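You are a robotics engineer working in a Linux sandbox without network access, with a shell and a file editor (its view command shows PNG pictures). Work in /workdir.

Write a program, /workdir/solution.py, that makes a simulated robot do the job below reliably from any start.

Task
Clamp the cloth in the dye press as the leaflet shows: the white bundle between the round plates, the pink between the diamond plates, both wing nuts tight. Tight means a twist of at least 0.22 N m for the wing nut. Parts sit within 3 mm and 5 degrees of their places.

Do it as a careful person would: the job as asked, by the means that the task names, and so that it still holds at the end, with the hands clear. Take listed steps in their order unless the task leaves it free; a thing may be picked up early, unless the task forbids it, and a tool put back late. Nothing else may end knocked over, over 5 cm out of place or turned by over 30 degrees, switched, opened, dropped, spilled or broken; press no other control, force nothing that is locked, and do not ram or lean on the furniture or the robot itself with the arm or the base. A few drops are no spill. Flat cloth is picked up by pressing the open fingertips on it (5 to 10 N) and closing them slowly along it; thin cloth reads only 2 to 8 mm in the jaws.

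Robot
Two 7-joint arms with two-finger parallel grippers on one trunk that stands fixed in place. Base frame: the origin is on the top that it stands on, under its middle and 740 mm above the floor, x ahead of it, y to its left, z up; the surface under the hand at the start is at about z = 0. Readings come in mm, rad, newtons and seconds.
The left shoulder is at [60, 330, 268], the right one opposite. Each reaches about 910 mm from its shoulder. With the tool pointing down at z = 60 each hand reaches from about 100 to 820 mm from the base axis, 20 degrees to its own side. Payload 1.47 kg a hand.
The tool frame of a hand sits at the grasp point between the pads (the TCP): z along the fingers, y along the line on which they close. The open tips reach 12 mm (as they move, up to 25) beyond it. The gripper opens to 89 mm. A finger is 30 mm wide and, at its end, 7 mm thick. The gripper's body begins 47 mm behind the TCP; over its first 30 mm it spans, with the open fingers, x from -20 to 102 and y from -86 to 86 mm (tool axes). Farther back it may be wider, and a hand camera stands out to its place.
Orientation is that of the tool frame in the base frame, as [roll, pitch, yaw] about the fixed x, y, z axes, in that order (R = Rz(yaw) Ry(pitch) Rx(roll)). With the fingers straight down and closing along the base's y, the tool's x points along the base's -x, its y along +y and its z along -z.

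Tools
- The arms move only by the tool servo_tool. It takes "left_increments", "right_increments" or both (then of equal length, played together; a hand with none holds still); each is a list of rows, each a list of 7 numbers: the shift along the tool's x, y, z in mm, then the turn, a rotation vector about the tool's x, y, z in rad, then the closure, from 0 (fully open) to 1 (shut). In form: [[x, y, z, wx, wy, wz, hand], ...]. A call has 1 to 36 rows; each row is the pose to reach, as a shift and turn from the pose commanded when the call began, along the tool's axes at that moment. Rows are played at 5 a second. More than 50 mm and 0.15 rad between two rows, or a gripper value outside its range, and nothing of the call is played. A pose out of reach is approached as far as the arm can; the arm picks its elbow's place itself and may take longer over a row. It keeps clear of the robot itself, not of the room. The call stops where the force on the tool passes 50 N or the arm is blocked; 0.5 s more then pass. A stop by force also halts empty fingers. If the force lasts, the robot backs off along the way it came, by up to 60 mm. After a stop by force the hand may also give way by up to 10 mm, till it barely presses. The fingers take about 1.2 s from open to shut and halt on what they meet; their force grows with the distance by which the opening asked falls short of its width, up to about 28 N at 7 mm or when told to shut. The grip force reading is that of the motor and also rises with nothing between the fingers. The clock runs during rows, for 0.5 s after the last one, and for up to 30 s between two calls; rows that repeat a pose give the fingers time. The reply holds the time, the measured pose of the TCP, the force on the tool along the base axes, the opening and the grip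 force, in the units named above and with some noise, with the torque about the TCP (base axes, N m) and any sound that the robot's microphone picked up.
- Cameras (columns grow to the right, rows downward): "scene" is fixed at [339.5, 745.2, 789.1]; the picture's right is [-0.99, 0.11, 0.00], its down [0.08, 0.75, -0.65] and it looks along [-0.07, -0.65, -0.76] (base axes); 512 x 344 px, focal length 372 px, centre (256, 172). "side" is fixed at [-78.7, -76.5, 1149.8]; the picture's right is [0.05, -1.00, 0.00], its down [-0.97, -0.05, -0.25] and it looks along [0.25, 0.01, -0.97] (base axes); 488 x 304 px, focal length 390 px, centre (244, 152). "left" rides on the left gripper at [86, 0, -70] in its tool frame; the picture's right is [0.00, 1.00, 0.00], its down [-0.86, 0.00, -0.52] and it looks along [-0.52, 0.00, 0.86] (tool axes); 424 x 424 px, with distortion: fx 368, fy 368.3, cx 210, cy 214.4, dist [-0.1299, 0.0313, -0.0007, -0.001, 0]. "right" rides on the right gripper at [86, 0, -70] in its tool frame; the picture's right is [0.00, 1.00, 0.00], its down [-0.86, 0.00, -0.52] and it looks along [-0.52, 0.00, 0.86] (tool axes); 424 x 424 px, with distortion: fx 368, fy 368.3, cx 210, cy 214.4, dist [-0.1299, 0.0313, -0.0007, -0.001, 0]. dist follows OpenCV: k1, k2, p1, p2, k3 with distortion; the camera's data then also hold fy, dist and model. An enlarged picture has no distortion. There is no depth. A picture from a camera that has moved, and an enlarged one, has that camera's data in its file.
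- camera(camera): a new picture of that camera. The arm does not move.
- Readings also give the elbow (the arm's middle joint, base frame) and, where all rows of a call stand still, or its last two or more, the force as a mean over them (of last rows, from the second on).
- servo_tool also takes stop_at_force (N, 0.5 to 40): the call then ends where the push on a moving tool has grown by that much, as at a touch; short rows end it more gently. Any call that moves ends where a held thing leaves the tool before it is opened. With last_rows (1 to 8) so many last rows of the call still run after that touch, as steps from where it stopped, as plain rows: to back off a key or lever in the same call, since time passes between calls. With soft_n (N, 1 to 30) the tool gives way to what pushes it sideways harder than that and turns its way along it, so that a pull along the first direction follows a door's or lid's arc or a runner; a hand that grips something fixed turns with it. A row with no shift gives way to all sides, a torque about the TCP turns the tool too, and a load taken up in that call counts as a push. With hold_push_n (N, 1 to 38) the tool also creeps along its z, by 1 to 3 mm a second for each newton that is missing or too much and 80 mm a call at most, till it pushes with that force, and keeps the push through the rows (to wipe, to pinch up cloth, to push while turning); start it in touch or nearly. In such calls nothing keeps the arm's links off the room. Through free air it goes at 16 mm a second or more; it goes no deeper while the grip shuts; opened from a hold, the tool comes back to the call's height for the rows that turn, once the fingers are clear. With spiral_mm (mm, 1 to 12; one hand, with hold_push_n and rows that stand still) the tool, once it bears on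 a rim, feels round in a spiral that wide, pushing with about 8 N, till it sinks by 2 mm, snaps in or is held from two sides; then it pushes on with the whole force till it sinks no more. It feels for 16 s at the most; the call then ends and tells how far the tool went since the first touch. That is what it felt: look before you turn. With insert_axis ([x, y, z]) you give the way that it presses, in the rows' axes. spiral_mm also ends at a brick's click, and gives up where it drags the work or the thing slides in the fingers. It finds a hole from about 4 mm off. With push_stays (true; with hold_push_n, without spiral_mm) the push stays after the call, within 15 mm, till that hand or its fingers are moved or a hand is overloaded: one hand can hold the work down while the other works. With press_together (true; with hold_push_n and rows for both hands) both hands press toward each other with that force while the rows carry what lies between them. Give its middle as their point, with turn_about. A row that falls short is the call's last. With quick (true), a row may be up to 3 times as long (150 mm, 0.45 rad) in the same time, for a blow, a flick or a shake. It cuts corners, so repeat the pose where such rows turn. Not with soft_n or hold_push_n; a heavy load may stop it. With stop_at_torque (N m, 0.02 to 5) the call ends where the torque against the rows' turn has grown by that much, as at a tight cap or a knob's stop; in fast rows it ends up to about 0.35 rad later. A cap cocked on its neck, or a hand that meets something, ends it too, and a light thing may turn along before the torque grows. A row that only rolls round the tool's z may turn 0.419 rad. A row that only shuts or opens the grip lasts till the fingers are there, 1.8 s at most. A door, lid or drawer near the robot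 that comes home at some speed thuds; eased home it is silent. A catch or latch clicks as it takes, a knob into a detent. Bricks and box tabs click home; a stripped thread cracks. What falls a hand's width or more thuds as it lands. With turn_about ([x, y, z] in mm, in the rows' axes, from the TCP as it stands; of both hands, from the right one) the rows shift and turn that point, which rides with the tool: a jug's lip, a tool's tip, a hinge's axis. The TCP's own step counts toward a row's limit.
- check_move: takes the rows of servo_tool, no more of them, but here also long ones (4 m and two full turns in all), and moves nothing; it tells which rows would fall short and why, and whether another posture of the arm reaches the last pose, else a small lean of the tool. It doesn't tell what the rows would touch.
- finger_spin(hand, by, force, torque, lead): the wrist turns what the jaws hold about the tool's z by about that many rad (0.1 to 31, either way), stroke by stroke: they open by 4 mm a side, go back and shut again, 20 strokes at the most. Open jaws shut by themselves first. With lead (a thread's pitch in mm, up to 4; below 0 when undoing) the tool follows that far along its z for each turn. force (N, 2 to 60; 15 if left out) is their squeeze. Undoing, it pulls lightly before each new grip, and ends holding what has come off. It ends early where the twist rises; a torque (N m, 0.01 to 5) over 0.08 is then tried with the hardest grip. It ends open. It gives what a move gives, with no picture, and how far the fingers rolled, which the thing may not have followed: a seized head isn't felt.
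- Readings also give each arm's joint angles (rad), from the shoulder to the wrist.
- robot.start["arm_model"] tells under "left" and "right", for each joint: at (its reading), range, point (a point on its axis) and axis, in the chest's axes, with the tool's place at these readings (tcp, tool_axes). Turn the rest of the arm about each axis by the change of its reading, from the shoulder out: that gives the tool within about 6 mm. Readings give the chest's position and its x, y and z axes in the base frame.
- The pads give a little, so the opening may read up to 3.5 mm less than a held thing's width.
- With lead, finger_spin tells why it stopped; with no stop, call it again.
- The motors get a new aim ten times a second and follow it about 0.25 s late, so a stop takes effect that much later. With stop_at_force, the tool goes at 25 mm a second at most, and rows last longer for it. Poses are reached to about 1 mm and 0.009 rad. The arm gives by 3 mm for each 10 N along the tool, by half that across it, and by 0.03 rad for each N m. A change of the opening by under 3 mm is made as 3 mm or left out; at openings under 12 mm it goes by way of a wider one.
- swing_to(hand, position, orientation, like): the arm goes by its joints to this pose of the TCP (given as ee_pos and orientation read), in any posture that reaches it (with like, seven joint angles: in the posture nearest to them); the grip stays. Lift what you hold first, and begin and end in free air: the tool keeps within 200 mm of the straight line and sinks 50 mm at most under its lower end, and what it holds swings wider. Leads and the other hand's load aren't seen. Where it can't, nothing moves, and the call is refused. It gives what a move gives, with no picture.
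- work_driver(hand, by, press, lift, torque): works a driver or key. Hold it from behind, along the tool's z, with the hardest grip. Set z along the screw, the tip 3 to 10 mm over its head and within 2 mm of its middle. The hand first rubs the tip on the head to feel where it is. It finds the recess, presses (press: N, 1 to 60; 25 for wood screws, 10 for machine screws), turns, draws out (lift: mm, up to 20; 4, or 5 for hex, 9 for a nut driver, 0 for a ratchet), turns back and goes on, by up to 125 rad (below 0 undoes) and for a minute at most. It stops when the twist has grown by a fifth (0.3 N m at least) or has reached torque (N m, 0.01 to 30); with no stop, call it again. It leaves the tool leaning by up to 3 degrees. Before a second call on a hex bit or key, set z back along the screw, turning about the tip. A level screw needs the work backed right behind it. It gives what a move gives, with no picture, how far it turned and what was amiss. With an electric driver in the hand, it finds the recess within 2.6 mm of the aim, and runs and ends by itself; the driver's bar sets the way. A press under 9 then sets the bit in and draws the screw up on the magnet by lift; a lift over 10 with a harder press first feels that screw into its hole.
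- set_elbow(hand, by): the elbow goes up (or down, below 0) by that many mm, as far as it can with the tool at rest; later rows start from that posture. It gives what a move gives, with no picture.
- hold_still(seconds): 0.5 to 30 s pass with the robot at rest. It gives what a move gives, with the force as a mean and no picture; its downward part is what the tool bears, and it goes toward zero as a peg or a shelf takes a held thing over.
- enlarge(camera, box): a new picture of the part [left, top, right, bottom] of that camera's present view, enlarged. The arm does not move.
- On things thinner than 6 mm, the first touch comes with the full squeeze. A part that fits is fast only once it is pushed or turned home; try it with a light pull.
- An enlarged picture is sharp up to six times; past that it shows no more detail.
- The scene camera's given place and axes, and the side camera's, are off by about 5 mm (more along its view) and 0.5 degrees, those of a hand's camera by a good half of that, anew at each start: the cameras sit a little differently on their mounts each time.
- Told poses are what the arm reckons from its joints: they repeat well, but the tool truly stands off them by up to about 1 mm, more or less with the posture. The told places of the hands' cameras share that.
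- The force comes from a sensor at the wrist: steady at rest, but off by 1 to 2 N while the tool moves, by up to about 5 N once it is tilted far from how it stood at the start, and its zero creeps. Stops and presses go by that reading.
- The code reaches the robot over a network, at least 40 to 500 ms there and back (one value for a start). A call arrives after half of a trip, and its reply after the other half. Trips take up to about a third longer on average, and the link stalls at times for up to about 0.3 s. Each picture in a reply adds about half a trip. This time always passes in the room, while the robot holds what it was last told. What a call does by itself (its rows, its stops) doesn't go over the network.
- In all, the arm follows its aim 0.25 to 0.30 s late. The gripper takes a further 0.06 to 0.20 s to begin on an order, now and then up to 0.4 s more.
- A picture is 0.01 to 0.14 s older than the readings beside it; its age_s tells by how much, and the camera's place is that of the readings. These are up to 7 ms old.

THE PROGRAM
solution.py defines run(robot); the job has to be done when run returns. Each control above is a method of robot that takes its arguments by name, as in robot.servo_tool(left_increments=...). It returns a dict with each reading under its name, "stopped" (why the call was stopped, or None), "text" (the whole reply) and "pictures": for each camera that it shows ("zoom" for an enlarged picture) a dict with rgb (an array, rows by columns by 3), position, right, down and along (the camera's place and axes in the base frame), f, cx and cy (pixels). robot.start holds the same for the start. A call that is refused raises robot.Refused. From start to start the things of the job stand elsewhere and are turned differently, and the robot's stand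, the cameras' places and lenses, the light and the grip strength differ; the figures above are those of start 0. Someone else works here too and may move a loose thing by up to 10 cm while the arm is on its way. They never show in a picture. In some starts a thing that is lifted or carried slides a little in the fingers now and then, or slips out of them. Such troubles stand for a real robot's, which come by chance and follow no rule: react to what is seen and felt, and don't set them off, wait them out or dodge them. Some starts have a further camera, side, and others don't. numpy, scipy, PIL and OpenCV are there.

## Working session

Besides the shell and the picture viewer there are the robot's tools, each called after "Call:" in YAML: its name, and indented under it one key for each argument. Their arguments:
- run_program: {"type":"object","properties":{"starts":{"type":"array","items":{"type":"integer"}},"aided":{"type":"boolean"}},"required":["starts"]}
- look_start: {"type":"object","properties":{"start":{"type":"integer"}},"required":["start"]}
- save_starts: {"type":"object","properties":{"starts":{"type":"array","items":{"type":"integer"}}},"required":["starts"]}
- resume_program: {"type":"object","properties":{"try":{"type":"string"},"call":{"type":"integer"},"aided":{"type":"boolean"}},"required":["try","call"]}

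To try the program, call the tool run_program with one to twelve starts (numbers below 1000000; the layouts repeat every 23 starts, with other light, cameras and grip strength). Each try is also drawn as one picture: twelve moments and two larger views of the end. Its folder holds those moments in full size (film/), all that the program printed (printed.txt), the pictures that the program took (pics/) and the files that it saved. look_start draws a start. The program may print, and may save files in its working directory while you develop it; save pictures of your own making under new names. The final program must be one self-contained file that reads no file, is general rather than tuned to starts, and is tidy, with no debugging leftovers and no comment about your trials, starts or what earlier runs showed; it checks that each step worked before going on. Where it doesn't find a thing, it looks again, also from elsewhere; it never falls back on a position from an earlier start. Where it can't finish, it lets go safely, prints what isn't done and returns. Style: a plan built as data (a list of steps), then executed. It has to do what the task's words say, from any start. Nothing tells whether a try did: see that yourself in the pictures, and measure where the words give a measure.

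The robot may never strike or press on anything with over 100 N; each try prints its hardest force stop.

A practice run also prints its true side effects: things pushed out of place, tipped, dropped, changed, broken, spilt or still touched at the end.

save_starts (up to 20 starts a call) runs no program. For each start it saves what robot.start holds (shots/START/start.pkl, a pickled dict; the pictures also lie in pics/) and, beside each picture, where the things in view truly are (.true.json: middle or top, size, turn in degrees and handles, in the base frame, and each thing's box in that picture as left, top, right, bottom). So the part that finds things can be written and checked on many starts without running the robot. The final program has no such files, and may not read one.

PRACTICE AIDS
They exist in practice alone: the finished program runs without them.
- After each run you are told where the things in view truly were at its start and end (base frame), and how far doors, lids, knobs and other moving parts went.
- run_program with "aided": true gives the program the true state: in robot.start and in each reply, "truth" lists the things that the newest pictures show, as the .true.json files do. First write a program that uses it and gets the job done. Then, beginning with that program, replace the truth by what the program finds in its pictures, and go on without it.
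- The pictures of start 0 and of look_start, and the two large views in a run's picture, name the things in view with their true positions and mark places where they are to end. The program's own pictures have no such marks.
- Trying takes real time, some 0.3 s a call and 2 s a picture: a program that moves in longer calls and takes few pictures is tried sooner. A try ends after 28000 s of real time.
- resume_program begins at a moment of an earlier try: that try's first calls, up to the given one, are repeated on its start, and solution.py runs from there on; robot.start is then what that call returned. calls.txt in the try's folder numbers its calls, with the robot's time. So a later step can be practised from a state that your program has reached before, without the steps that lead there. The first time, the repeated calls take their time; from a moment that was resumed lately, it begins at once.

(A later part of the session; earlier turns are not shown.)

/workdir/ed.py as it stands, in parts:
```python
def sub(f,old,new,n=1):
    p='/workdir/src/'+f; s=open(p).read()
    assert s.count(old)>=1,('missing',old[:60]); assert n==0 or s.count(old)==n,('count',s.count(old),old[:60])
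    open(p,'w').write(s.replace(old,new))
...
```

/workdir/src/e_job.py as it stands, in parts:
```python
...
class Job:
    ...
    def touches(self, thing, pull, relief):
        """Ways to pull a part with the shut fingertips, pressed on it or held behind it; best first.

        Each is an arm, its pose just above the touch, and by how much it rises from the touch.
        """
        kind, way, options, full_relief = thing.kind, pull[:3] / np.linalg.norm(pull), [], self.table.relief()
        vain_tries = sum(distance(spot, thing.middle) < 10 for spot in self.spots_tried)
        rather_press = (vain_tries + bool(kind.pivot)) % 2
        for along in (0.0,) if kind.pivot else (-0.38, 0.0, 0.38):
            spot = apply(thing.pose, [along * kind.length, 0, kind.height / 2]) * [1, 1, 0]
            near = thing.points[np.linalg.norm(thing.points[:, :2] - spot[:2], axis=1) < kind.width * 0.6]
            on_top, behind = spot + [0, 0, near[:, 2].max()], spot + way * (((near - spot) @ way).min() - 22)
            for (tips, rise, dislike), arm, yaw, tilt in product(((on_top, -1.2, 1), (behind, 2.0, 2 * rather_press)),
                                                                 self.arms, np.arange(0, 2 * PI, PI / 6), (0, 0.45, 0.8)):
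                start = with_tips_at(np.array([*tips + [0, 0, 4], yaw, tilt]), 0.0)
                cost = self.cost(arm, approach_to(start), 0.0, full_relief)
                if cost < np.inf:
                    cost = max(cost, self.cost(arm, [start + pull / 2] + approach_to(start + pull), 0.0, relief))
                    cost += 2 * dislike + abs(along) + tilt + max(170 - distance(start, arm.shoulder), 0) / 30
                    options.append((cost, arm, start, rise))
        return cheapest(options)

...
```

```bash
cd /workdir; cat src/c_arm.py; cat tmp/g1.py; cat build.py; cat src/dev.py
```

```text
# ------------------------------------------------------------------------------------------ moving

PLAIN_POSTURE = [0.0, -0.6, 0.0, 2.2, 0.0, 1.5, 0.0]


def between(start, goal, step, turn_step=0.13):
    """Evenly spaced hand poses after start, up to goal."""
    change = goal - start
    count = max(np.linalg.norm(change[:3]) / step, np.linalg.norm(change[3:]) / turn_step, 1.0)
    return list(np.linspace(start, goal, int(np.ceil(count)) + 1)[1:])


class Arm:
    """One arm, its gripper and its camera."""

    def __init__(self, robot, side):
        self.robot, self.side, self.shoulder = robot, side, SHOULDERS[side]
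        self.outward = np.sign(self.shoulder[1])
        self.reply = robot.start
        self.aim = self.frame
        self.aloft = self.pose      # the hand's last pose above everything on the table
        self.opening = self.gap
        self.held = None
        self.other = None
        mount = np.linalg.inv(self.frame) @ camera_frame(robot.start["pictures"][side])
        mount[:3, 3] = CAMERA_PLACE
        self.camera = Camera(mount)
        self.lens = View(robot.start["pictures"][side], self.camera)

    def reading(self, name):
        return np.array(self.reply[f"{self.side}_{name}"], float)

    @property
    def gap(self):
        return float(self.reading("finger_gap"))

    @property
    def frame(self):
        frame = shift(*self.reading("ee_pos"))
        frame[:3, :3] = Rotation.from_euler("xyz", self.reading("orientation")).as_matrix()
        return frame

    @property
    def pose(self):
        """The pose last asked for, with its yaw counted the way the wrist is wound."""
        pose = hand_pose(self.aim)
        wound = self.bearing(pose) + PI + self.outward * self.reading("joint angles")[6]
        pose[3] = wound + wrap(pose[3] - wound)
        return pose

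    def wrist(self, pose):
        """Where the wrist stands for this pose, and how far its last joint is wound from the middle."""
        frame = hand_frame(pose)
        x, y, _ = apply(np.linalg.inv(frame), self.shoulder)
        wind = np.arctan2(-y, -x)
        return apply(frame, [-76 * np.cos(wind), -76 * np.sin(wind), -247]), wind

    def bearing(self, pose):
        return np.arctan2(pose[1] - self.shoulder[1], pose[0] - self.shoulder[0])

    def unwound(self, pose):
        """The same pose, with its yaw counted so that the wrist stays within its range."""
        wound = self.bearing(pose) + PI + self.wrist(pose)[1]
        return moved(pose, yaw=wound + wrap(pose[3] - wound) - pose[3])

    def strain(self, pose):
        """0 for an easy pose, more near the arm's limits, infinite beyond them."""
        wrist, wind = self.wrist(pose)
        stretch = np.linalg.norm(wrist - self.shoulder)
        berth = min(distance(pose, self.other.shoulder), distance(wrist, self.other.shoulder),
                    distance(moved(pose, ahead=-CAMERA_PLACE[0]), self.other.shoulder) + 35)
        if not 148 < stretch < 640 or abs(wind) > 3.0 or distance(wrist, self.shoulder) < 85 or berth < 165:
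            return np.inf
        excesses = (185 - stretch) / 30, (stretch - 580) / 40, (abs(wind) - 2.3) * 3, (205 - berth) / 10
        return sum(max(0, excess) for excess in excesses)

    def route(self, start, goal, level):
        """Poses that lead up to a level, across in a curve round the arm's own foot, and down to the goal."""
        goal = self.unwound(goal)
        first, last = at_height(start, max(level, start[2])), at_height(goal, max(level, goal[2]))
        nearest = min(260.0, distance(first, self.shoulder), distance(last, self.shoulder))
        corners = [start, first]
        if abs(self.bearing(first) - self.bearing(last)) > 2.0:
            corners.append(np.r_[self.shoulder[:2] + [280, 0], (first[2:] + last[2:]) / 2])
        for pose in between(corners[-1], last, 80.0, 0.39):
            out = pose[:2] - self.shoulder[:2]
            corners.append(np.r_[self.shoulder[:2] + out * max(1.0, nearest / np.linalg.norm(out)), pose[2:]])
        corners.append(goal)
        legs = [between(a, b, 42.0) for a, b in zip(corners, corners[1:]) if not np.allclose(a, b)]
        return sum(legs, []) or [goal]

    def rows(self, poses):
        rows, last = [], np.zeros(3)
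        for pose in poses:
            change = np.linalg.inv(self.aim) @ hand_frame(pose)
            vector = Rotation.from_matrix(change[:3, :3]).as_rotvec()
            other_way = vector * (1 - 2 * PI / max(np.linalg.norm(vector), 1e-9))
            last = min(vector, other_way, key=lambda v: np.linalg.norm(v - last))
            rows.append([*change[:3, 3].tolist(), *last.tolist(), float(np.clip(1 - self.opening / FULL_GAP, 0, 1))])
        return rows

    def can_follow(self, *legs):
        """Ask the robot whether the arm gets along these lists of poses without meeting itself."""
        stride = sum(map(len, legs)) // (36 - len(legs)) + 1
        poses = [pose for leg in legs for pose in leg[::-stride][::-1]]
        try:
            answer = self.robot.check_move(**{f"{self.side}_increments": self.rows(poses)})
        except self.robot.Refused as refusal:
            log('check refused', refusal)  #D
            return False
        log('check', self.side, np.round(poses[-1], 2), answer['text'][:150])  #D
        return "fall short" not in answer["text"]

    def play(self, poses, **options):
        """Follow the poses, one a row. Gives the reason if the robot stopped on the way."""
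        while poses:
            rows = np.array(self.rows(poses[:36]))
            turns = np.linalg.norm(np.diff(rows[:, 3:6], axis=0), axis=1)
            tilted = np.linalg.norm(rows[1:, 3:5], axis=1) > 0.1
            count = 1 + int(np.argmax(np.r_[tilted & (turns > 0.148), True]))
            self.reply = self.robot.servo_tool(**{f"{self.side}_increments": rows[:count].tolist()}, **options)
            self.aim = hand_frame(poses[count - 1])
            log('  play', self.side[0], self.reply['clock'], count, np.round(poses[count - 1], 2), 'err', np.round(self.frame[:3, 3] - self.aim[:3, 3], 1), 'F', self.reading('ft_force'), 'M', self.reading('moment'), 'gap', self.gap, 'q', np.round(self.reading('joint angles')[[2, 4, 5, 6]], 1), options or '', (self.reply['stopped'] or '')[:90], extra(self.reply))  #D
            stop = self.reply["stopped"]
            slack = 4 + 0.015 * np.linalg.norm(rows[count - 1, :3]) + 0.4 * np.linalg.norm(self.reading("ft_force"))
            if not stop and not self.within(slack):
                self.reply = self.robot.hold_still(seconds=1.0)
                stop = None if self.within(slack) else "it fell short"
            if stop or "hold_push_n" in options:
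                self.other.reply = self.reply
                self.aim, self.other.aim = self.frame, self.other.frame
            self.check_hold()
            if stop:
                return stop
            if self.aim[2, 3] > TRAVEL_HEIGHT - 1:
                self.aloft = self.pose
            poses = poses[count:]
        return None

    def within(self, slack):
        """Whether the hand is this near its aim; a turn counts as it would 100 mm from the TCP."""
        miss = np.linalg.inv(self.aim) @ self.frame
        return max(np.linalg.norm(miss[:3, 3]), 100 * Rotation.from_matrix(miss[:3, :3]).magnitude()) < slack

    def check_hold(self):
        if self.held and (self.gap < min(self.opening + 1.5, 60) or "left the tool" in (self.reply["stopped"] or "")):
            kind, self.held = self.held.kind, None
            raise Trouble(f"the {kind.name} slipped out of the fingers")

    def follow(self, poses):
        stop = self.play(poses)
        if stop:
            raise Trouble(f"the {self.side} arm was stopped: {stop}")

    def line_to(self, goal, step):
        start = self.pose
        return between(start, moved(goal, yaw=start[3] + wrap(goal[3] - start[3]) - goal[3]), step)

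    def move(self, goal, step=25.0):
        self.follow(self.line_to(goal, step))

    def feel(self, goal, force, step=2.0):
        """Go straight toward the goal; True if something was touched on the way."""
        return self.play(self.line_to(goal, step), stop_at_force=force) is not None

    def untwist(self, in_any_case=False):
        """If the wrist has flipped or the elbow has drifted, go up and swing back to the plain posture."""
        joints = self.reading("joint angles")
        if not (in_any_case or abs(joints[2]) > 1.5 or abs(joints[4]) > 1.8):
            return
        log('UNTWIST', self.side, joints)  #D
        self.play(self.line_to(np.r_[self.pose[:2], 330.0, self.pose[3], 0.0], 20.0))
        if self.frame[2, 3] > TRAVEL_HEIGHT + 55:
            with suppress(self.robot.Refused):
                self.reply = self.other.reply = self.robot.swing_to(
                    hand=self.side, position=[330.0, float(self.shoulder[1]), 380.0], orientation=[PI, 0.0, 0.0],
                    like=PLAIN_POSTURE)
                self.aim, self.other.aim = self.frame, self.other.frame
        log('UNTWISTED', self.reading("joint angles"), self.reply['stopped'])  #D

    def set_jaws(self, opening):
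        self.opening = min(opening, FULL_GAP)
        self.play([self.pose])

    def feel_round(self):
        """Press the held part on a stud's tip and circle until the hole takes it."""
        self.play([self.pose] * 3, hold_push_n=5.0, spiral_mm=4.0)
        log('SPIRAL', self.reply['stopped'], extra(self.reply))  #D

    def rest(self):
        self.reply = self.robot.hold_still(seconds=0.5)
        self.check_hold()

    def trim(self, goal):
        """In free air, take out what the hand still misses of the goal."""
        for _ in range(3):
            self.rest()
            miss = goal - hand_pose(self.frame)
            miss[3] = wrap(miss[3])
            if np.hypot(miss[0], miss[1]) < 0.3 and abs(miss[3]) < 0.004:
                return
            self.move(self.pose + miss * [0.8, 0.8, 0, 0.8, 0])

    def look(self, points=None):
        """A view from the hand's camera, enlarged round the given points if there are any."""
        self.rest()
        if not self.within(1.6):
            self.aim = self.frame
        if points is None:
            picture = self.robot.camera(camera=self.side)["pictures"][self.side]
        else:
            pixels = self.lens.project(apply(np.linalg.inv(self.frame), points))
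            limits = np.array(self.lens.size[::-1])
            size = int(np.clip(np.ptp(pixels, axis=0).max(), 72, limits.min()))
            left, top = np.clip((pixels.min(0) + pixels.max(0) - size) / 2, 0, limits - size).astype(int).tolist()
            picture = self.robot.enlarge(camera=self.side, box=[left, top, left + size, top + size])["pictures"]["zoom"]
        view = View(picture, self.camera, self.frame, self.gap)
        if points is None and len(self.camera.grid_sightings) < 10:
            self.camera.calibrate(view)
        keep(self, picture, view)  #D
        return view


from off import *
S.log=lambda *a:None
j=state((27,54),'264.6')
for t in j.table.of_kind(ROUND):
    print(t.middle,np.degrees(heading(t.pose)))
    for a,_,g in j.ranked_grips([t],shifting_grips,dict.fromkeys(j.arms,0.)): print(a.side,np.round([g.yaw,g.tilt,g.ahead],2),[round(a.strain(p),2) for p in approach_to(g.pose(t))])
import time;t0=time.time()
r=j.table.relief(without=[t])
for p in j.pulls(t,r)[:4]:
    print(np.round(p),[(a.side,np.round(s,1).tolist(),k) for a,s,k in j.touches(t,p,r)[:8:2]])
print(time.time()-t0)
import sys,re,glob,base64,os
mode=sys.argv[1]
s=''.join(open(p).read() for p in sorted(glob.glob('src/[a-z]_*.py')))
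if mode=='final':
    s=''.join(l for l in s.splitlines(True) if not l.rstrip().endswith('#D'))
    s=s.replace('except self.robot.Refused as refusal:\n            return False','except self.robot.Refused:\n            return False')
else: s+='\n\n'+open('src/dev.py').read()
if mode=='resume':   # build.py resume RUNDIR CLOCK [extra.py]
    d,clock=sys.argv[2:4]
    s=s.replace('job = Job(robot)','job = restore(robot, base64.b64decode(_STATE))')
    s+='\n_STATE=%r\n'%base64.b64encode(open('runs/%s/state_%s.z'%(d,clock),'rb').read())
    print([l.strip() for l in open('runs/%s/calls.txt'%d) if re.match(r'\d+ [\d.]+ s',l) and abs(float(l.split()[1])-float(clock))<1.2])
for p in sys.argv[2:]:
    if p.endswith('.py'): s+='\n'+open(p).read()
open('solution.py','w').write(s); compile(s,'solution.py','exec'); print(len(s.splitlines()),'lines',len(s),'bytes')
import pickle, time
np.set_printoptions(suppress=True, linewidth=250)
_n=[0,0]
def log(*a):
    with open('log.txt','a') as f: print(*a,file=f)
def keep(arm,picture,view):
    _n[0]+=1; view.n=_n[0]
    pic=dict(picture); pic['rgb']=cv2.imencode('.png',np.asarray(pic['rgb']))[1].tobytes()
    pickle.dump(dict(side=arm.side,pic=pic,frame=arm.frame,gap=arm.gap,mount=arm.camera.mount,told=arm.camera.told_mount,mat=list(arm.camera.mat_colours),truth=arm.reply.get('truth')),open('v%03d.pkl'%_n[0],'wb'))
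    log('VIEW',_n[0],arm.side,arm.reply['clock'])
def draw(view,name,points):
    im=cv2.resize(np.clip(view.rgb,0,255).astype(np.uint8)[...,::-1],None,fx=2,fy=2,interpolation=cv2.INTER_CUBIC)
    for u,v in view.project(points):
        if abs(u)<3000 and abs(v)<3000: cv2.circle(im,(int(round(2*u+.5)),int(round(2*v+.5))),1,(0,0,255) if name=='stud' else (255,255,0),-1)
    _n[1]+=1
    cv2.imwrite('d%03d_%03d_%s.jpg'%(getattr(view,'n',0),_n[1],name.replace(' ','_')),im)


import io, zlib, base64
_KINDS=[BASE,ROUND,DIAMOND,WHITE,PINK,BAR,WASHER,NUT]
def checkpoint(job):
    class P(pickle.Pickler):
        def persistent_id(s,o):
            if isinstance(o,Kind): return ('kind',o.name)
            if isinstance(o,Step): return ('step',o.title)
            if o is job.robot: return ('robot',0)
            if isinstance(o,type) and o.__name__ in globals() and globals()[o.__name__] is o and o.__module__==Job.__module__: return ('class',o.__name__)
            if isinstance(o,np.ndarray) and o.dtype==np.float32 and o.shape[:2]==(424,424): return ('reply',0)
            if isinstance(o,dict) and 'clock' in o: return ('reply',0)
    b=io.BytesIO(); P(b,2).dump(job)
    open('state_%.1f.z'%max(a.reply['clock'] for a in job.arms),'wb').write(zlib.compress(b.getvalue(),1))
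def restore(robot,blob):
    class U(pickle.Unpickler):
        def persistent_load(s,p):
            t,n=p
            if t=='kind': return next(k for k in _KINDS if k.name==n)
            if t=='step': return next((k for k in PLAN if k.title==n),None)
            return robot if t=='robot' else globals()[n] if t=='class' else robot.start
    return U(io.BytesIO(zlib.decompress(blob))).load()
def extra(reply):
    return ' | '.join(l for l in reply['text'].splitlines() if not l.startswith(('clock','left_','right_','chest','stopped in row','left joints','right joints')))[:200]
```

```bash
cd /workdir; cat src/d_bench.py; cat ed.py; cat lg.sh; cat o.sh
```

```text
# --------------------------------------------------------------------------------------- the table

HAND_BOXES = [
    ((-28, 28), (-50, 50), (-140, -50)),    # housing
    ((-34, 34), (-34, 34), (-290, -140)),   # wrist
    ((74, 105), (-19, 19), (-99, -70)),     # camera
    ((40, 70), (0, 0), (-115, -100)),       # its strut
    ((-60, -40), (-16, 16), (-121, -82)),   # plug
]


@lru_cache(maxsize=None)
def hand_model(gap):
    """Points all over the fingers, points all over the rest of the hand, and boxes that enclose them."""
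    steps = np.linspace((gap / 2 + 16, tip_reach(gap) - 45), (min(gap / 2 + 47, 86), -55), 4)[1:]
    body = HAND_BOXES + [((-10, 10), (side * (y - 15), side * y), (-68, z + 3)) for y, z in steps for side in (-1, 1)]
    fingers = finger_boxes(gap, -1) + finger_boxes(gap, 1)
    return (np.vstack([box_points(*box, 11) for box in fingers]), np.vstack([box_points(*box, 23) for box in body]),
            np.sort(fingers + body, axis=2))


class Relief:
    """The heights of what stands on the table, and points along the studs, to keep a hand clear of them."""

    def __init__(self, chart, heights, studs, kept_free):
        self.chart, self.heights, self.studs = chart, heights, studs
        self.widened = cv2.dilate(heights, disc(2))
        self.room = cv2.distanceTransform((heights + kept_free <= 0).astype(np.uint8), cv2.DIST_L2, 3) * chart.cell

    def height_at(self, points):
        return self.chart.read(self.heights, points)

    def room_at(self, points):
        return self.chart.read(self.room, points)

    def clear(self, arm, pose, gap, held=None):
        """Whether the hand, and what it holds, is clear of everything at this pose."""
        frame = hand_frame(pose)
        fingers, body, boxes = hand_model(round(gap))
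        if held:
            body = np.vstack([body, held.points[::5]])
            boxes = np.vstack([boxes, [np.c_[held.points.min(0), held.points.max(0)]]])
        studs = apply(np.linalg.inv(frame), self.studs)[:, None]
        fingers, body = apply(frame, fingers), np.vstack([apply(frame, body), arm.wrist(pose)[0] - [0, 0, 70]])
        return not (((studs > boxes[..., 0] - 6) & (studs < boxes[..., 1] + 6)).all(2).any()
                    or (fingers[:, 2] < self.height_at(fingers) + 0.5).any()
                    or (body[:, 2] < self.chart.read(self.widened, body) + 3).any())


def studs_of(press, z=STUD_TOP):
    return apply(press, [(-STUD_OFFSET, 0, z), (STUD_OFFSET, 0, z)])


def towed(press, index, angle, length):
    """The poses that the press goes through when it is pulled by one stud, at this angle to its length."""
    sign, poses = 2 * index - 1, [press]
    step = sign * 5 * (press @ turn("z", angle))[:3, 0]
    for _ in range(round(length / 5)):
        studs = studs_of(poses[-1])
        lead = studs[index] + step
        dx, dy, _ = sign * (lead - studs[1 - index])
        poses.append(flat_pose(*lead[:2], np.arctan2(dy, dx)) @ shift(-sign * STUD_OFFSET))
    return poses


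def covers(press, thing):
    """Whether the press's base, standing like this, would come too near a loose part."""
    points = apply(np.linalg.inv(press), thing.points)
    return bool((abs(points[:, :2]) < (BASE.length / 2 + 10, BASE.width / 2 + 7)).all(1).any())


class Table:
    """What is known of the table: the loose parts, the press with its stack, and what is in the way."""

    def __init__(self):
        self.chart = Chart(4)
        self.bare = np.zeros(self.chart.size, np.uint8)
        self.leaflet = None
        self.press = None
        self.home = None        # where the press stood at first
        self.kept_free = []     # poses of the press that no part may be put in the way of
        self.loose = []
        self.stacked = {}       # for each step, its part with a pose relative to the press

    def studs(self, z=STUD_TOP):
        return studs_of(self.press, z)

    def press_parts(self):
        studs = [Thing(STUD, shift(*foot)) for foot in self.studs(0.0)]
        stack = [Thing(part.kind, self.press @ part.pose) for part in self.stacked.values()]
        return [Thing(BASE, self.press), *studs, *stack]

    def things(self):
        return self.press_parts() + self.loose

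    def of_kind(self, kind):
        return [thing for thing in self.loose if thing.kind is kind]

    def note_bare(self, view):
        mat = cv2.morphologyEx(view.colours["mat"], cv2.MORPH_CLOSE, disc(1))
        self.bare |= sample(cv2.morphologyEx(mat, cv2.MORPH_OPEN, disc(3)), view.project(self.chart.points(0.0)))

    def note_parts(self, view, kinds, trust=1.0):
        """Add the parts that a view shows to the loose ones, and give them."""
        ignore = np.zeros(view.size, np.uint8)
        for part in self.press_parts():
            ignore |= view.silhouette(part.kind.shape, part.pose)
        seen = [thing for kind in kinds for thing in detect(view, kind, cv2.dilate(ignore, disc(3)))]
        for thing in seen:
            log('seen', thing.kind.name, np.round(thing.middle, 1), round(np.degrees(heading(thing.pose)), 1), thing.upright, round(thing.score, 2))  #D
            thing.score *= trust
            same = [other for other in self.loose
                    if other.kind is thing.kind and distance(other.middle, thing.middle) < 0.9 * thing.kind.width]
            if trust >= 1 or all(other.score < thing.score for other in same):
                self.loose = [other for other in self.loose if other not in same] + [thing]
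        return seen

    def forget(self, thing):
        self.loose = [other for other in self.loose if other is not thing]

    def relief(self, without=(), press=True):
        chart = self.chart
        depth, width, height = LEAFLET_SIZE
        x, y, _ = np.moveaxis(apply(np.linalg.inv(self.leaflet), chart.points(0.0)), 2, 0)
        heights = np.where((x > -4) & (abs(y) < width / 2 + 10), np.minimum(x * height / depth, height) + 12, 0)
        known = (x > -30) & (abs(y) < width / 2 + 30)
        columns = [(shoulder, 66, 16) for shoulder in SHOULDERS.values()]
        columns += [(shoulder, 46, 340) for shoulder in SHOULDERS.values()]
        columns += [((0, 0), 48, 80), ((-10, 0), 18, 600), ((-70, 0), 48, 600)]
        heights[(abs(chart.xy) < (73, 26)).all(2)] = POST_TOP
        for place, radius, top in columns:
            away = np.linalg.norm(chart.xy - place[:2], axis=2)
            heights = np.maximum(heights, top * (away < radius))
            known |= away < radius + 70
        for thing in self.things() if press else self.loose:
            footprint = chart.footprint(thing.kind.shape, thing.pose)
            self.bare |= cv2.dilate(footprint, disc(3))
            if thing not in without:
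                tops = np.zeros(chart.size, np.float32)
                np.maximum.at(tops, chart.cells(thing.points), thing.points[:, 2])
                tops = cv2.dilate(tops, disc(thing.kind.width / 2 / chart.cell + 1))
                heights = np.maximum(heights, footprint * tops)
        clutter = cv2.morphologyEx(((self.bare == 0) & ~known).astype(np.uint8), cv2.MORPH_OPEN, disc(6))
        studs = np.vstack([self.studs(z) for z in np.arange(STUD_TOP, BASE_TOP, -10)]) if press else np.zeros((0, 3))
        kept_free = sum(chart.footprint(BASE.shape, pose) for pose in self.kept_free)
        return Relief(chart, np.maximum(heights, clutter * CLUTTER_HEIGHT).astype(np.float32), studs, kept_free)


# ------------------------------------------------------------------------------------------- grips

ENDS, SIDES, FACES = range(3)
RIGHTING_TILT, RIGHTING_TURN = 0.95, 1.37
BETWEEN_STUDS = -4.0    # grips this far toward the camera leave both studs clear of the hand


@dataclass(frozen=True)
class Grip:
    """A way to take a part."""
    yaw: float              # roughly: it follows the part's own heading
    tilt: float = 0.0
    ahead: float = 0.0      # of the part's middle
    by: int = SIDES
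    rise: float = 0.0       # over the usual height
    tip_back: float = 0.0   # by how much the tilt lessens before the part is put down

    def section(self, thing):
        """The yaw of the hand, and the part's points between the pads, ahead and to the left of its middle."""
        yaw = self.yaw
        if thing.kind is not WASHER or abs(thing.pose[2, 2]) < 0.7:
            yaw += wrap(grip_yaws(thing, self.by)[0] - yaw, PI)
        points = apply(turn("z", -yaw) @ shift(*-thing.middle[:2]), thing.points)
        return yaw, points[abs(points[:, 0] - self.ahead) < PAD_HALF_WIDTH + 5]

    def width(self, thing):
        return float(np.ptp(self.section(thing)[1][:, 1]))

    def opening(self, thing):
        return min(self.width(thing) + 13, FULL_GAP)

    def pose(self, thing):
        kind, (yaw, points) = thing.kind, self.section(thing)
        if self.tip_back and not kind.pivot:    # square to a sloping plate
            return backed_off(np.array([*thing.middle, yaw, self.tilt]), tip_reach(kind.width) - kind.height / 2)
        pivot = (kind.pivot - kind.height / 2) * thing.pose[:2, 2] @ [np.cos(yaw), np.sin(yaw)] if kind.pivot else 0.0
        heights = points[abs(points[:, 0] - self.ahead) < (20 if kind.pivot else 4), 2]
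        z = max(heights.min(), heights.max() - 30, 0.0) + (1.5 if kind.holes else 3.0) + self.rise
        past_corner = 2 / np.tan(2 * self.tilt) if self.tilt else 0.0
        lowest = moved(np.array([*thing.middle[:2], z, yaw, self.tilt]), ahead=self.ahead + pivot + past_corner,
                       left=(points[:, 1].min() + points[:, 1].max()) / 2)
        return with_tips_at(lowest, min(np.ptp(points[:, 1]), FULL_GAP))


def with_tips_at(pose, gap):
    """The pose of the hand that brings the lowest edge of its fingertips to the place of this pose."""
    edge = shift(-np.sign(pose[4]) * PAD_HALF_WIDTH, 0, tip_reach(gap))
    return hand_pose(hand_frame(pose) @ np.linalg.inv(edge))


def grip_yaws(thing, by=SIDES):
    """The yaws at which the jaws close along one of a part's axes; none if that is too steep."""
    axis = thing.pose[:3, by]
    if thing.kind is WASHER and by != FACES:
        if abs(thing.pose[2, 2]) >= 0.7:
            return np.arange(0, 2 * PI, PI / 8)
        axis = np.cross(thing.pose[:3, 2], [0, 0, 1])
    return np.arctan2(axis[1], axis[0]) + np.array([PI / 2, -PI / 2]) if abs(axis[2]) < 0.75 else []


def fitting_grips(thing):
    """Grips with which a part can go straight onto the press."""
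    ahead = 0.0 if thing.kind.pivot else BETWEEN_STUDS
    ready = thing.upright and (thing.on_mat or not thing.kind.holes)
    return [Grip(yaw, ahead=ahead) for yaw in grip_yaws(thing)] if ready else []


def righting_grips(thing):
    """Grips with which a small part on its side is stood up, or a nut on its wings is laid on its side."""
    toward_top = np.arctan2(thing.pose[1, 2], thing.pose[0, 2])
    excess = min(thing.pitch - ON_ITS_SIDE, RIGHTING_TURN)
    if thing.upright or not thing.on_mat:
        return []
    if excess > 0.2:
        return [Grip(toward_top, min(excess - lean, RIGHTING_TILT), by=ENDS, tip_back=excess) for lean in (0.0, 0.3)]
    yaws = [toward_top] if thing.kind is NUT else [toward_top, toward_top + PI]
    return [Grip(yaw, RIGHTING_TILT, by=ENDS, tip_back=RIGHTING_TURN) for yaw in yaws]


def levelling_grips(thing):
    """Grips with which a plate that leans, or hangs on the studs, is brought level before it is lifted."""
    if thing.kind.holes < 2 or abs(thing.pose[2, 1]) > 0.4:
        return []
    slopes = [(yaw, np.arctan(thing.pose[2, 0] / (thing.pose[:3, 0] @ turn("z", yaw)[:3, 0]))) for yaw in grip_yaws(thing)]
    return [Grip(yaw, slope, tip_back=slope) for yaw, slope in slopes if 0.06 < abs(slope) < 0.8]


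def shifting_grips(thing):
    """All grips that will do to move a part to a handier place."""
    kind = thing.kind
    ways = [ENDS, SIDES, FACES] if kind is NUT else [SIDES, FACES]
    offsets = [0.0] if kind.pivot else [0.0, -52.0, 52.0] if kind.holes else [0.0, -22.0, 22.0]
    level = np.hypot(*thing.pose[:2, 0])
    tilts = [0.0, 0.25, -0.25, 0.45, -0.45, 0.62, 0.8]
    rises = [0.0] if thing.on_mat else [0.0, 2.5]
    return [Grip(yaw, tilt, ahead * level, by, rise) for by in ways
            for yaw, tilt, ahead, rise in product(grip_yaws(thing, by), tilts, offsets, rises)]


def levelled(pose, held):
    """The upright pose of a tilted hand that lifts the lower end of a held plate to the height of the other."""
    low = held.middle - [np.sign(pose[4]) * STUD_OFFSET, 0, 0]
    upright = hand_pose(hand_frame(pose) @ shift(*low) @ turn("y", -pose[4]) @ shift(*-low))
    return moved(upright, up=2 * STUD_OFFSET * abs(np.sin(pose[4])))


def approach_to(pose):
    """The poses from which a hand looks at a part, from afar and from near, and the one where it grips."""
    rise = max(TRAVEL_HEIGHT - pose[2], 0.0)
    return [at_height(backed_off(pose, min(90, rise)), pose[2] + rise), backed_off(pose, min(38, rise)), pose]


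def sub(f,old,new,n=1):
    p='/workdir/src/'+f; s=open(p).read()
    assert s.count(old)>=1,('missing',old[:60]); assert n==0 or s.count(old)==n,('count',s.count(old),old[:60])
    open(p,'w').write(s.replace(old,new))
def block(f,start,end,new):
    p='/workdir/src/'+f; s=open(p).read()
    assert s.count(start)==1,('start',s.count(start),start); i=s.index(start); j=s.index(end,i+len(start)) if end else len(s)
    open(p,'w').write(s[:i]+new+s[j:])
#!/bin/bash
# lg.sh rundir [from-pattern] : condensed log
sed -n "/${2:-STEP find}/,\$p" /workdir/runs/$1/log.txt | grep -v '^  play\|^check\|^seen\|^VIEW\|^calib\|^stud' | sed 's/np.float64//g' | cut -c1-${3:-170}
#!/bin/bash
# o.sh script args : run an offline script from tmp/
s=$1; shift; PYTHONPATH=$PYTHONPATH:/workdir python3 /workdir/tmp/$s.py "$@"
```

```bash
cd /workdir; cat > tmp/e1.py <<'E'
from ed import *
sub('e_job.py','cost += 2 * dislike + abs(along)','cost += 5 * dislike + abs(along)')
E
PYTHONPATH=. python3 tmp/e1.py; python3 build.py dev; ./o.sh g1; python3 build.py resume 027_start54 264.6
```

```text
2257 lines 115386 bytes
[165.19398858 287.27067668   4.5       ] 86.95865987051938
left [ 1.52  0.8  52.  ] [np.float64(0.48), np.float64(0.96), np.float64(1.48)]
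[ 74. -43.   0.   0.   0.] [('left', [129.2, 250.1, 32.1, -0.0, 0.8], 2.0), ('left', [135.9, 372.6, 32.1, 1.6, 0.8], 2.0), ('left', [139.2, 371.8, 32.1, 1.0, 0.8], 2.0), ('left', [168.6, 227.3, 41.1, -0.0, 0.8], -1.2)]
[85.  0.  0.  0.  0.] [('left', [133.4, 230.6, 32.1, 0.5, 0.8], 2.0), ('left', [167.8, 230.6, 41.1, 0.5, 0.8], -1.2), ('left', [158.6, 227.3, 41.6, -0.0, 0.4], -1.2), ('left', [168.5, 293.0, 41.1, 1.0, 0.8], -1.2)]
[ 42. -74.   0.   0.   0.] [('left', [141.6, 276.0, 32.1, 0.5, 0.8], 2.0), ('left', [151.4, 388.2, 32.1, 1.0, 0.8], 2.0), ('left', [153.8, 379.1, 32.1, -0.5, 0.8], 2.0), ('left', [151.4, 376.7, 32.1, -1.0, 0.8], 2.0)]
[74. 42.  0.  0.  0.] [('left', [134.6, 211.5, 32.1, 0.5, 0.8], 2.0), ('left', [129.4, 266.6, 32.1, 0.5, 0.8], 2.0), ('left', [158.6, 227.3, 41.6, -0.0, 0.4], -1.2), ('left', [168.5, 293.0, 41.1, 1.0, 0.8], -1.2)]
0.676952600479126
['179 264.6 s hold_still', '180 264.7 s enlarge', '181 265.3 s check_move']
2259 lines 859000 bytes
```

Call:
resume_program:
  try: "027_start54"
  call: 179

```text
start 54: the program ran to its end; ended at 1280 s after 672 calls; force stops 0; side effects: none; picture: runs/028_start54/film.png
truly, at the start (base frame, mm): dye press base middle [156.0, 68.0, 59.0], turned -72.0 degrees; round plate middle [165.0, 287.0, 5.0], turned -93.0 degrees; white cloth bundle middle [162.0, 437.0, 9.0], turned -38.0 degrees; round plate middle [295.0, 268.0, 5.0], turned -102.0 degrees; diamond plate middle [106.0, -154.0, 5.0], turned -82.0 degrees; pink cloth bundle middle [302.0, -352.0, 9.0], turned -91.0 degrees; diamond plate middle [232.0, -177.0, 5.0], turned -102.0 degrees; clamp bar middle [335.0, -140.0, 6.0], turned 80.0 degrees; thick washer middle [340.0, 74.0, 4.0], turned -33.0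 degrees; thick washer middle [267.0, 69.0, 4.0], turned 24.0 degrees; wing nut middle [311.0, 131.0, 10.0], turned 9.0 degrees; wing nut middle [271.0, 29.0, 10.0], turned 4.0 degrees; sealed dye tub middle [465.0, 430.0, 42.0], turned -101.0 degrees; leaflet middle [526.0, -31.0, 133.0], turned -95.0 degrees; sealed dye tub middle [305.0, 600.0, 42.0], turned -110.0 degrees
truly, at the end (base frame, mm): dye press base middle [155.0, 67.0, 59.0], turned -71.0 degrees; round plate middle [156.0, 67.0, 42.0], turned -71.0 degrees; white cloth bundle middle [155.0, 67.0, 29.0], turned 109.0 degrees; round plate middle [156.0, 66.0, 16.0], turned -71.0 degrees; diamond plate middle [155.0, 67.0, 78.0], turned -72.0 degrees; pink cloth bundle middle [155.0, 66.0, 65.0], turned 109.0 degrees; diamond plate middle [156.0, 67.0, 51.0], turned -71.0 degrees; clamp bar middle [155.0, 67.0, 89.0], turned 108.0 degrees; thick washer middle [176.0, 3.0, 99.0], turned 14.0 degrees; thick washer middle [134.0, 131.0, 99.0], turned 8.0 degrees; wing nut middle [133.0, 131.0, 113.0], turned -32.0 degrees; wing nut middle [177.0, 2.0, 113.0], turned 63.0 degrees; sealed dye tub middle [305.0, 600.0, 42.0], turned -110.0 degrees; sealed dye tub middle [305.0, -500.0, 42.0], turned -83.0 degrees
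```

```bash
cd /workdir; ./lg.sh 028_start54 STEP 150 | grep -v "TORQUE\|^recog" | head -120; cat runs/028_start54/printed.txt
```

```text
STEP second round plate 0 264.6 0 00:02:56
DRAG left round plate [168.64 227.32  41.05  -0.     0.8 ] [ 74. -43.   0.   0.   0.] -1.2
UNTWIST left [ 2.157 -0.471 -1.728  2.176 -0.056  1.604 -2.536]
UNTWISTED [ 0.    -0.681  0.002  2.192  0.     1.627  0.003] None
  hunt round plate [166.1 287.1   4.5] [ 0.  0. 87.] 0.89 True
  hunt round plate [166.1 287.1   4.5] [ 0.  0. 87.] 0.89 True
  hunt round plate [166.1 287.1   4.5] [ 0.  0. 87.] 0.89 True
  hunt round plate [166.1 287.1   4.5] [ 0.  0. 87.] 0.89 True
DRAG left round plate [168.71 230.48  41.05   0.52   0.8 ] [ 74. -43.   0.   0.   0.] -1.2
  hunt round plate [169.8 284.2   4.5] [ 0.  0. 88.] 0.91 True
  hunt round plate [169.7 284.4   4.5] [ 0.  0. 88.] 0.91 True
  hunt round plate [169.7 284.4   4.5] [ 0.  0. 88.] 0.91 True
  hunt round plate [169.8 284.2   4.5] [ 0.  0. 88.] 0.91 True
DRAG left round plate [174.73 224.17  41.05  -0.     0.8 ] [ 74. -43.   0.   0.   0.] -1.2
  hunt round plate [228.1 248.3   4.5] [ 0.  0. 92.] 0.9 True
  hunt round plate [228.1 248.3   4.5] [ 0.  0. 92.] 0.9 True
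  hunt round plate [228.1 248.3   4.5] [ 0.  0. 92.] 0.9 True
  hunt round plate [228.1 248.3   4.5] [ 0.  0. 92.] 0.9 True
PICK right round plate [228. 248.   4.] Grip(yaw=(-1.5339565906885269), tilt=0.0, ahead=-4.0, by=1, rise=0.0, tip_back=0.0)
gripped 52.2 51.7 25.2 [-0.3 -0.2  1.5]
INHAND round plate [-4.72  0.17 25.  ] change [-0.56  0.17  0.51] [ 0.    -0.004 -0.001] 0.89 [0.77 0.46]
LOWER second round plate left -0.52 entry -80.52
PRESS right 155.85 68.77 108.11 135.41
INPLACE second round plate [ 0.15 -0.77  0.  ] -0.0 1.83
STEP first diamond plate 0 467.2 11 00:05:20
PICK left diamond plate [ 232. -177.    4.] Grip(yaw=(1.3703496633072523), tilt=0.0, ahead=-4.0, by=1, rise=0.0, tip_back=0.0)
gripped 54.0 53.7 25.5 [0.2 0.  0.3]
INHAND diamond plate [-5.59  0.08 23.49] change [ 0.15  0.09 -0.4 ] [ 0.    -0.018 -0.001] 0.85 [0.97 0.49]
LOWER first diamond plate left 0.3 entry -70.7
PRESS left 155.74 68.21 108.03 136.3
INPLACE first diamond plate [-0.39 -0.81  0.  ] 0.0 1.85
STEP see that the white bundle has stayed 0 517.2 12 00:05:55
PRESS left 156.12 67.98 108.05 135.65
INPLACE white bundle [-0.34 -0.4   0.  ] 0.4 1.83
STEP pink bundle 0 520.0 13 00:05:57
PICK right pink bundle [ 302. -352.    9.] Grip(yaw=(1.5560701242719142), tilt=0.0, ahead=-4.0, by=1, rise=0.0, tip_back=0.0)
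gripped 54.0 53.4 25.6 [-0.9  0.   2.4]
INHAND pink bundle [-3.8   0.04 25.8 ] change [ 0.09  0.05 -0.7 ] [-0.    -0.013  0.003] 0.97 [0.98 0.58]
LOWER pink bundle left 1.16 entry -6.84
PRESS right 155.87 69.23 108.13 135.11
INPLACE pink bundle [-1.19 -0.31  0.  ] 0.2 1.88
STEP centre the pink bundle 0 567.9 14 00:06:33
PRESS right 156.12 69.13 108.33 135.21
INPLACE pink bundle [-1.42 -0.25  0.  ] -0.0 1.95
STRAIGHTEN [-1.42 -0.25]
PRESS right 155.89 69.1 108.2 134.89
INPLACE pink bundle [-0.37  0.02  0.  ] 0.3 1.9
STEP second diamond plate 0 586.2 14 00:06:46
PICK right diamond plate [ 105. -154.    4.] Grip(yaw=(-1.4282147600417252), tilt=-0.25, ahead=(0.0), by=1, rise=0.0, tip_back=0.0)
gripped 54.0 53.7 23.8 [0.5 0.7 1.3]
SETDOWN [237.18 -85.14  26.86   4.19  -0.25]
PICK right diamond plate [240. -80.   4.] Grip(yaw=(4.187841103552927), tilt=0.0, ahead=-4.0, by=1, rise=0.0, tip_back=0.0)
gripped 54.0 53.7 25.5 [-0.1  0.1  0.8]
INHAND diamond plate [-4.03  0.27 23.51] change [-0.28  0.25  0.22] [ 0.    -0.01  -0.004] 0.87 [0.91 0.51]
LOWER second diamond plate left 0.04 entry -43.96
PRESS right 155.89 69.31 108.23 135.08
INPLACE second diamond plate [-0.52 -0.41  0.  ] 0.2 1.79
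STEP clamp bar 0 655.7 17 00:07:38
PICK right clamp bar [ 335. -139.    6.] Grip(yaw=(4.545087844759724), tilt=0.0, ahead=-4.0, by=1, rise=0.0, tip_back=0.0)
gripped 31.8 32.0 25.6 [-0.3  0.1  0.3]
INHAND clamp bar [-3.4   0.17 26.54] change [-0.03  0.15  1.24] [-0.    -0.001  0.001] 0.91 [0.9  0.45]
LOWER clamp bar left -1.34 entry -36.34
PRESS right 156.48 69.32 108.11 135.27
INPLACE clamp bar [-0.06 -0.69  0.  ] -0.1 1.86
STEP see that the pink bundle has stayed 0 692.3 19 00:08:09
PRESS right 156.45 69.34 108.19 135.27
INPLACE pink bundle [-0.58  0.15  0.  ] 0.1 1.99
STEP first washer 0 695.1 19 00:08:11
PICK right washer [340.  73.   4.] Grip(yaw=(3.9269908169872414), tilt=0.0, ahead=0.0, by=1, rise=0.0, tip_back=0.0)
gripped 23.3 23.7 27.8 [ 0.2 -0.1  0.5]
INHAND washer [-0.25  0.1  27.09] change [ 0.    0.11 -0.01] [-0.   -0.    0.31] 0.75 [0.88 1.  ]
LOWER first washer left 22.01 entry -0.99
SPIRAL None 
LOWER first washer left -2.59 entry -25.59
PRESS right 155.75 67.65 109.03 135.72
WASHER 0.49 0.05 0.55
STEP second washer 0 752.4 21 00:09:50
PICK right washer [270.  71.  12.] Grip(yaw=(-1.097177844805682), tilt=0.0, ahead=(0.0), by=2, rise=0.0, tip_back=0.0)
PICK right washer [268.  70.   4.] Grip(yaw=(4.319689898685965), tilt=0.0, ahead=0.0, by=1, rise=0.0, tip_back=0.0)
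gripped 24.1 23.7 28.0 [ 0.2 -0.1  0.7]
INHAND washer [ 0.92  0.19 26.01] change [ 0.    0.18 -0.39] [ 0.    -0.    -0.087] 0.84 [0.49 0.52]
LOWER second washer left -0.31 entry -23.31
PRESS right 155.67 67.37 108.97 136.0
WASHER 0.68 0.0 0.28
STEP put on the first wing nut 0 810.8 25 00:10:44
PICK right wing nut [271.  29.  10.] Grip(yaw=(3.2090363343180233), tilt=0.0, ahead=0.0, by=1, rise=0.0, tip_back=0.0)
gripped 15.9 15.6 28.2 [ 0.  -0.2  0. ]
INHAND wing nut [-0.61  0.1  26.73] change [-0.    0.14 -0.37] [-0.     0.    -0.002] 0.88 [0.96 1.  ]
LOWER put on the first wing nut left 0.57 entry -7.43
INPLACE put on the first wing nut [-0.03 -0.2   0.  ] -45.5 1.56
INPLACE put on the second wing nut [-0.  0.  0.] 75.0 0.0
PRESS right 155.77 67.07 108.94 135.23
INPLACE put on the first wing nut [-0.4   0.02  0.  ] -45.4 1.56
STEP put on the second wing nut 0 849.2 27 00:11:21
PICK right wing nut [311. 132.  10.] Grip(yaw=(3.2889619424296392), tilt=0.0, ahead=0.0, by=1, rise=0.0, tip_back=0.0)
gripped 15.9 15.6 27.8 [-0.2 -0.3  0. ]
INHAND wing nut [ 0.26  0.07 26.6 ] change [-0.    0.11  0.3 ] [0.    0.    0.004] 0.81 [0.94 0.19]
LOWER put on the second wing nut left 0.2 entry -7.8
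INPLACE put on the first wing nut [-0.5  -0.23  0.  ] -45.4 1.68
INPLACE put on the second wing nut [-0.17 -0.17  0.  ] -67.8 1.32
PRESS right 156.08 67.27 108.78 135.33
INPLACE put on the second wing nut [-0.32 -0.02  0.  ] -67.6 1.31
STEP run the first wing nut down 0 887.6 28 00:12:00
INPLACE put on the first wing nut [-0.29 -0.08  0.  ] -45.7 1.68
INPLACE put on the second wing nut [-0.32 -0.    0.  ] -67.6 1.38
PRESS right 156.06 67.24 108.74 135.39
INPLACE put on the first wing nut [-0.37  0.03  0.  ] -45.5 1.67
STEP run the second wing nut down 0 997.3 29 00:14:38
INPLACE put on the first wing nut [ 0.29 -1.68 -6.52] 57.9 1.29
INPLACE put on the second wing nut [-0.76  1.37  0.  ] -67.3 1.4
PRESS left 154.78 66.26 108.61 135.52
INPLACE put on the second wing nut [-0.24 -0.    0.  ] -67.1 1.4
STEP tighten the first wing nut 0 1174.5 31 00:19:57
INPLACE put on the first wing nut [-0.9  -0.29 -6.52] 58.1 1.03
INPLACE put on the second wing nut [-0.07  0.06 -7.5 ] 40.3 1.53
PRESS left 154.48 66.59 108.52 135.04
INPLACE put on the first wing nut [-0.48 -0.03 -6.52] 58.3 1.0
STEP tighten the second wing nut 0 1245.5 32 00:22:57
INPLACE put on the first wing nut [-0.12  0.51 -7.5 ] -45.0 1.41
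INPLACE put on the second wing nut [-0.41 -0.06 -7.5 ] 40.3 1.52
```

```bash
cd /workdir; grep -n -A9 "^DRAG" runs/028_start54/log.txt | cut -c1-260 | head -40; sed -n 1,8p runs/028_start54/log.txt | cut -c1-250
```

```text
7:DRAG left round plate [168.64 227.32  41.05  -0.     0.8 ] [ 74. -43.   0.   0.   0.] -1.2
8-check left [233.21 227.32 168.     0.     0.8 ] every row is in reach
9-  play l 270.6 18 [233.21 227.32 168.     0.     0.8 ] err [ 1.  -0.1 -0.1] F [ 0.1  0.9 -0.6] M [-0.13  0.04  0.03] gap 0.0 q [-1.3 -0.1  1.6 -2.5]   
10-  play l 275.7 22 [195.9  227.32  67.53   0.     0.8 ] err [ 0.6 -0.  -0.6] F [ 0.1  0.8 -0.5] M [-0.11  0.02  0.02] gap 0.0 q [-1.6 -0.2  1.2 -2.6] {'stop_at_force': 4.0}  
11-  play l 278.0 8 [168.64 227.32  41.05   0.     0.8 ] err [ 0.3 -0.2 -0.5] F [ 0.   0.8 -0.5] M [-0.11  0.02  0.03] gap 0.0 q [-1.7 -0.2  1.1 -2.6] {'stop_at_force': 4.0}  
12-  play l 279.8 8 [168.64 227.32  32.05   0.     0.8 ] err [ 0.9 -0.3  5. ] F [0.3 0.8 0. ] M [-0.13  0.02  0.02] gap 0.0 q [-1.7 -0.2  1.1 -2.6] {'stop_at_force': 3.0} stopped in row 6 (left hand): the force on the tool changed by as much as was asked; the 
13-  play l 284.9 22 [243.11 184.5   35.9   -0.     0.8 ] err [-0.7  0.5  0.3] F [-0.2  0.9 -0.6] M [-0.13  0.    0.03] gap 0.0 q [-2.  -0.2  1.2 -2.5] {'stop_at_force': 14.0}  
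14-  play l 287.2 7 [307.67 184.45 168.    -0.     0.8 ] err [-0.2  0.1  0.5] F [ 0.   0.7 -0.5] M [-0.1   0.02  0.01] gap 0.0 q [-1.7 -0.1  1.6 -2.5]   
15-UNTWIST left [ 2.157 -0.471 -1.728  2.176 -0.056  1.604 -2.536]
16-  play l 289.7 9 [307.67 184.45 330.    -0.     0.  ] err [-0.7  1.5  0.2] F [-0.2  0.1 -0.5] M [-0.03 -0.04  0.01] gap 0.0 q [-0.5 -0.4  1.6 -2.2]   
--
36:DRAG left round plate [168.71 230.48  41.05   0.52   0.8 ] [ 74. -43.   0.   0.   0.] -1.2
37-check left [224.62 262.76 168.     0.52   0.8 ] every row is in reach
38-  play l 325.4 29 [225.43 265.25 232.28   1.4    0.64] err [-0.4  0.9  0.4] F [ 0.2  0.8 -0.5] M [-0.11 -0.02  0.  ] gap 0.0 q [-0.9 -0.4  1.6 -1. ]   
39-  play l 327.9 9 [224.62 262.76 168.     0.52   0.8 ] err [-0.8  0.5  0.2] F [-0.1  1.  -0.5] M [-0.14 -0.02  0.05] gap 0.0 q [-1.3 -0.6  1.8 -1.5]   
40-  play l 333.0 22 [192.32 244.11  67.53   0.52   0.8 ] err [-1.2  0.4  0.9] F [ 0.2  0.6 -0.6] M [-0.1   0.03  0.  ] gap 0.0 q [-1.7 -0.9  1.7 -1.6] {'stop_at_force': 4.0}  
41-  play l 335.2 8 [168.71 230.48  41.05   0.52   0.8 ] err [-1.3  0.7  0.6] F [ 0.3  0.9 -0.5] M [-0.13  0.02  0.02] gap 0.0 q [-1.8 -1.   1.6 -1.6] {'stop_at_force': 4.0}  
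42-  play l 337.1 8 [168.71 230.48  32.05   0.52   0.8 ] err [-0.9  0.6  4.3] F [0.  0.6 0. ] M [-0.1  -0.01  0.01] gap 0.0 q [-1.8 -1.   1.6 -1.6] {'stop_at_force': 3.0} stopped in row 6 (left hand): the force on the tool changed by as much as was asked; the 
43-  play l 342.2 22 [241.41 188.6   35.2    0.52   0.81] err [-0.8  0.4  0.4] F [ 0.1  0.8 -0.6] M [-0.11  0.    0.02] gap 0.0 q [-1.8 -1.   1.5 -1.6] {'stop_at_force': 14.0}  
44-  play l 344.3 7 [297.59 221.05 168.     0.52   0.81] err [-0.4 -0.2  1.5] F [ 0.   0.5 -0.5] M [-0.08 -0.01 -0.01] gap 0.0 q [-1.4 -0.6  1.7 -1.5]   
45-check left [208.86 234.58 250.     0.32   0.  ] every row is in reach
--
67:DRAG left round plate [174.73 224.17  41.05  -0.     0.8 ] [ 74. -43.   0.   0.   0.] -1.2
68-check left [239.29 224.17 168.     0.     0.8 ] every row is in reach
69-  play l 376.2 32 [236.65 236.32 233.48   1.2    0.61] err [-0.2  0.2 -0.2] F [ 0.   0.8 -0.3] M [-0.1  -0.05  0.03] gap 0.0 q [-1.  -0.5  1.6 -1. ]   
70-  play l 379.4 12 [239.29 224.17 168.     0.     0.8 ] err [-0.7  0.5 -0.4] F [ 0.   0.5 -0.4] M [-0.08  0.01  0.  ] gap 0.0 q [-1.3 -0.6  2.  -1.7]   
71-  play l 384.5 22 [201.99 224.17  67.53   0.     0.8 ] err [-0.5  0.8  0.4] F [ 0.   0.6 -0.2] M [-0.09 -0.02  0.  ] gap 0.0 q [-1.6 -0.9  1.8 -1.8] {'stop_at_force': 4.0}  
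72-  play l 386.8 8 [174.73 224.17  41.05   0.     0.8 ] err [ 0.1  0.  -0.3] F [ 0.1  0.5 -0.2] M [-0.08 -0.01 -0.01] gap 0.0 q [-1.7 -1.   1.8 -1.8] {'stop_at_force': 4.0}  
73-  play l 388.7 8 [174.73 224.17  32.05   0.     0.8 ] err [-0.   0.2  4.7] F [ 0.   0.6 -0.3] M [-0.1  -0.01  0.  ] gap 0.0 q [-1.7 -1.   1.8 -1.8] {'stop_at_force': 3.0} stopped in row 6 (left hand): the force on the tool changed by as much as was asked; t
74-  play l 393.9 22 [248.31 181.9   35.6    0.     0.8 ] err [-0.   0.4  1.5] F [-0.8  1.4  2.9] M [-0.07  0.04  0.01] gap 0.0 q [-1.7 -0.9  1.8 -1.8] {'stop_at_force': 14.0}  
75-  play l 396.7 7 [312.69 181.94 168.     0.     0.8 ] err [ 1.1  1.5 -1.2] F [-0.1  0.5 -0.3] M [-0.09 -0.02 -0.01] gap 0.0 q [-1.4 -0.7  2.  -1.8]   
76-check left [212.64 231.65 250.     0.32   0.  ] every row is in reach
STEP second round plate 0 264.6 0 00:02:56
check left [171.76 410.76 168.     1.52   0.8 ] left hand would fall short: row 17, 18, 19, 20 (row 17: the arm would meet the robot's body; short by 44.0 mm and 0.0 rad; another posture of the arm 
check left [193.72 250.11 168.     0.     0.8 ] left hand would fall short: row 11, 17, 18, 19 (row 11: the arm would meet the robot's body; short by 37.0 mm and 0.0 rad; another posture of the arm 
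check left [135.85 437.2  168.     1.57   0.8 ] left hand would fall short: row 15, 16, 17, 18, 19, 21, 22, 23, 24 (row 15: the arm would meet the robot's body; short by 45.0 mm and 0.0 rad; another
check left [171.45 427.66 168.     1.05   0.8 ] left hand would fall short: row 6, 7, 8, 9, 10, 11, 12, 13, 14, 15, 16, 19, 20, 21 (row 6: the arm would meet the robot's body; short by 22.0 mm and 0
check left [233.21 227.32 168.     0.     0.8 ] every row is in reach
DRAG left round plate [168.64 227.32  41.05  -0.     0.8 ] [ 74. -43.   0.   0.   0.] -1.2
check left [233.21 227.32 168.     0.     0.8 ] every row is in reach
```

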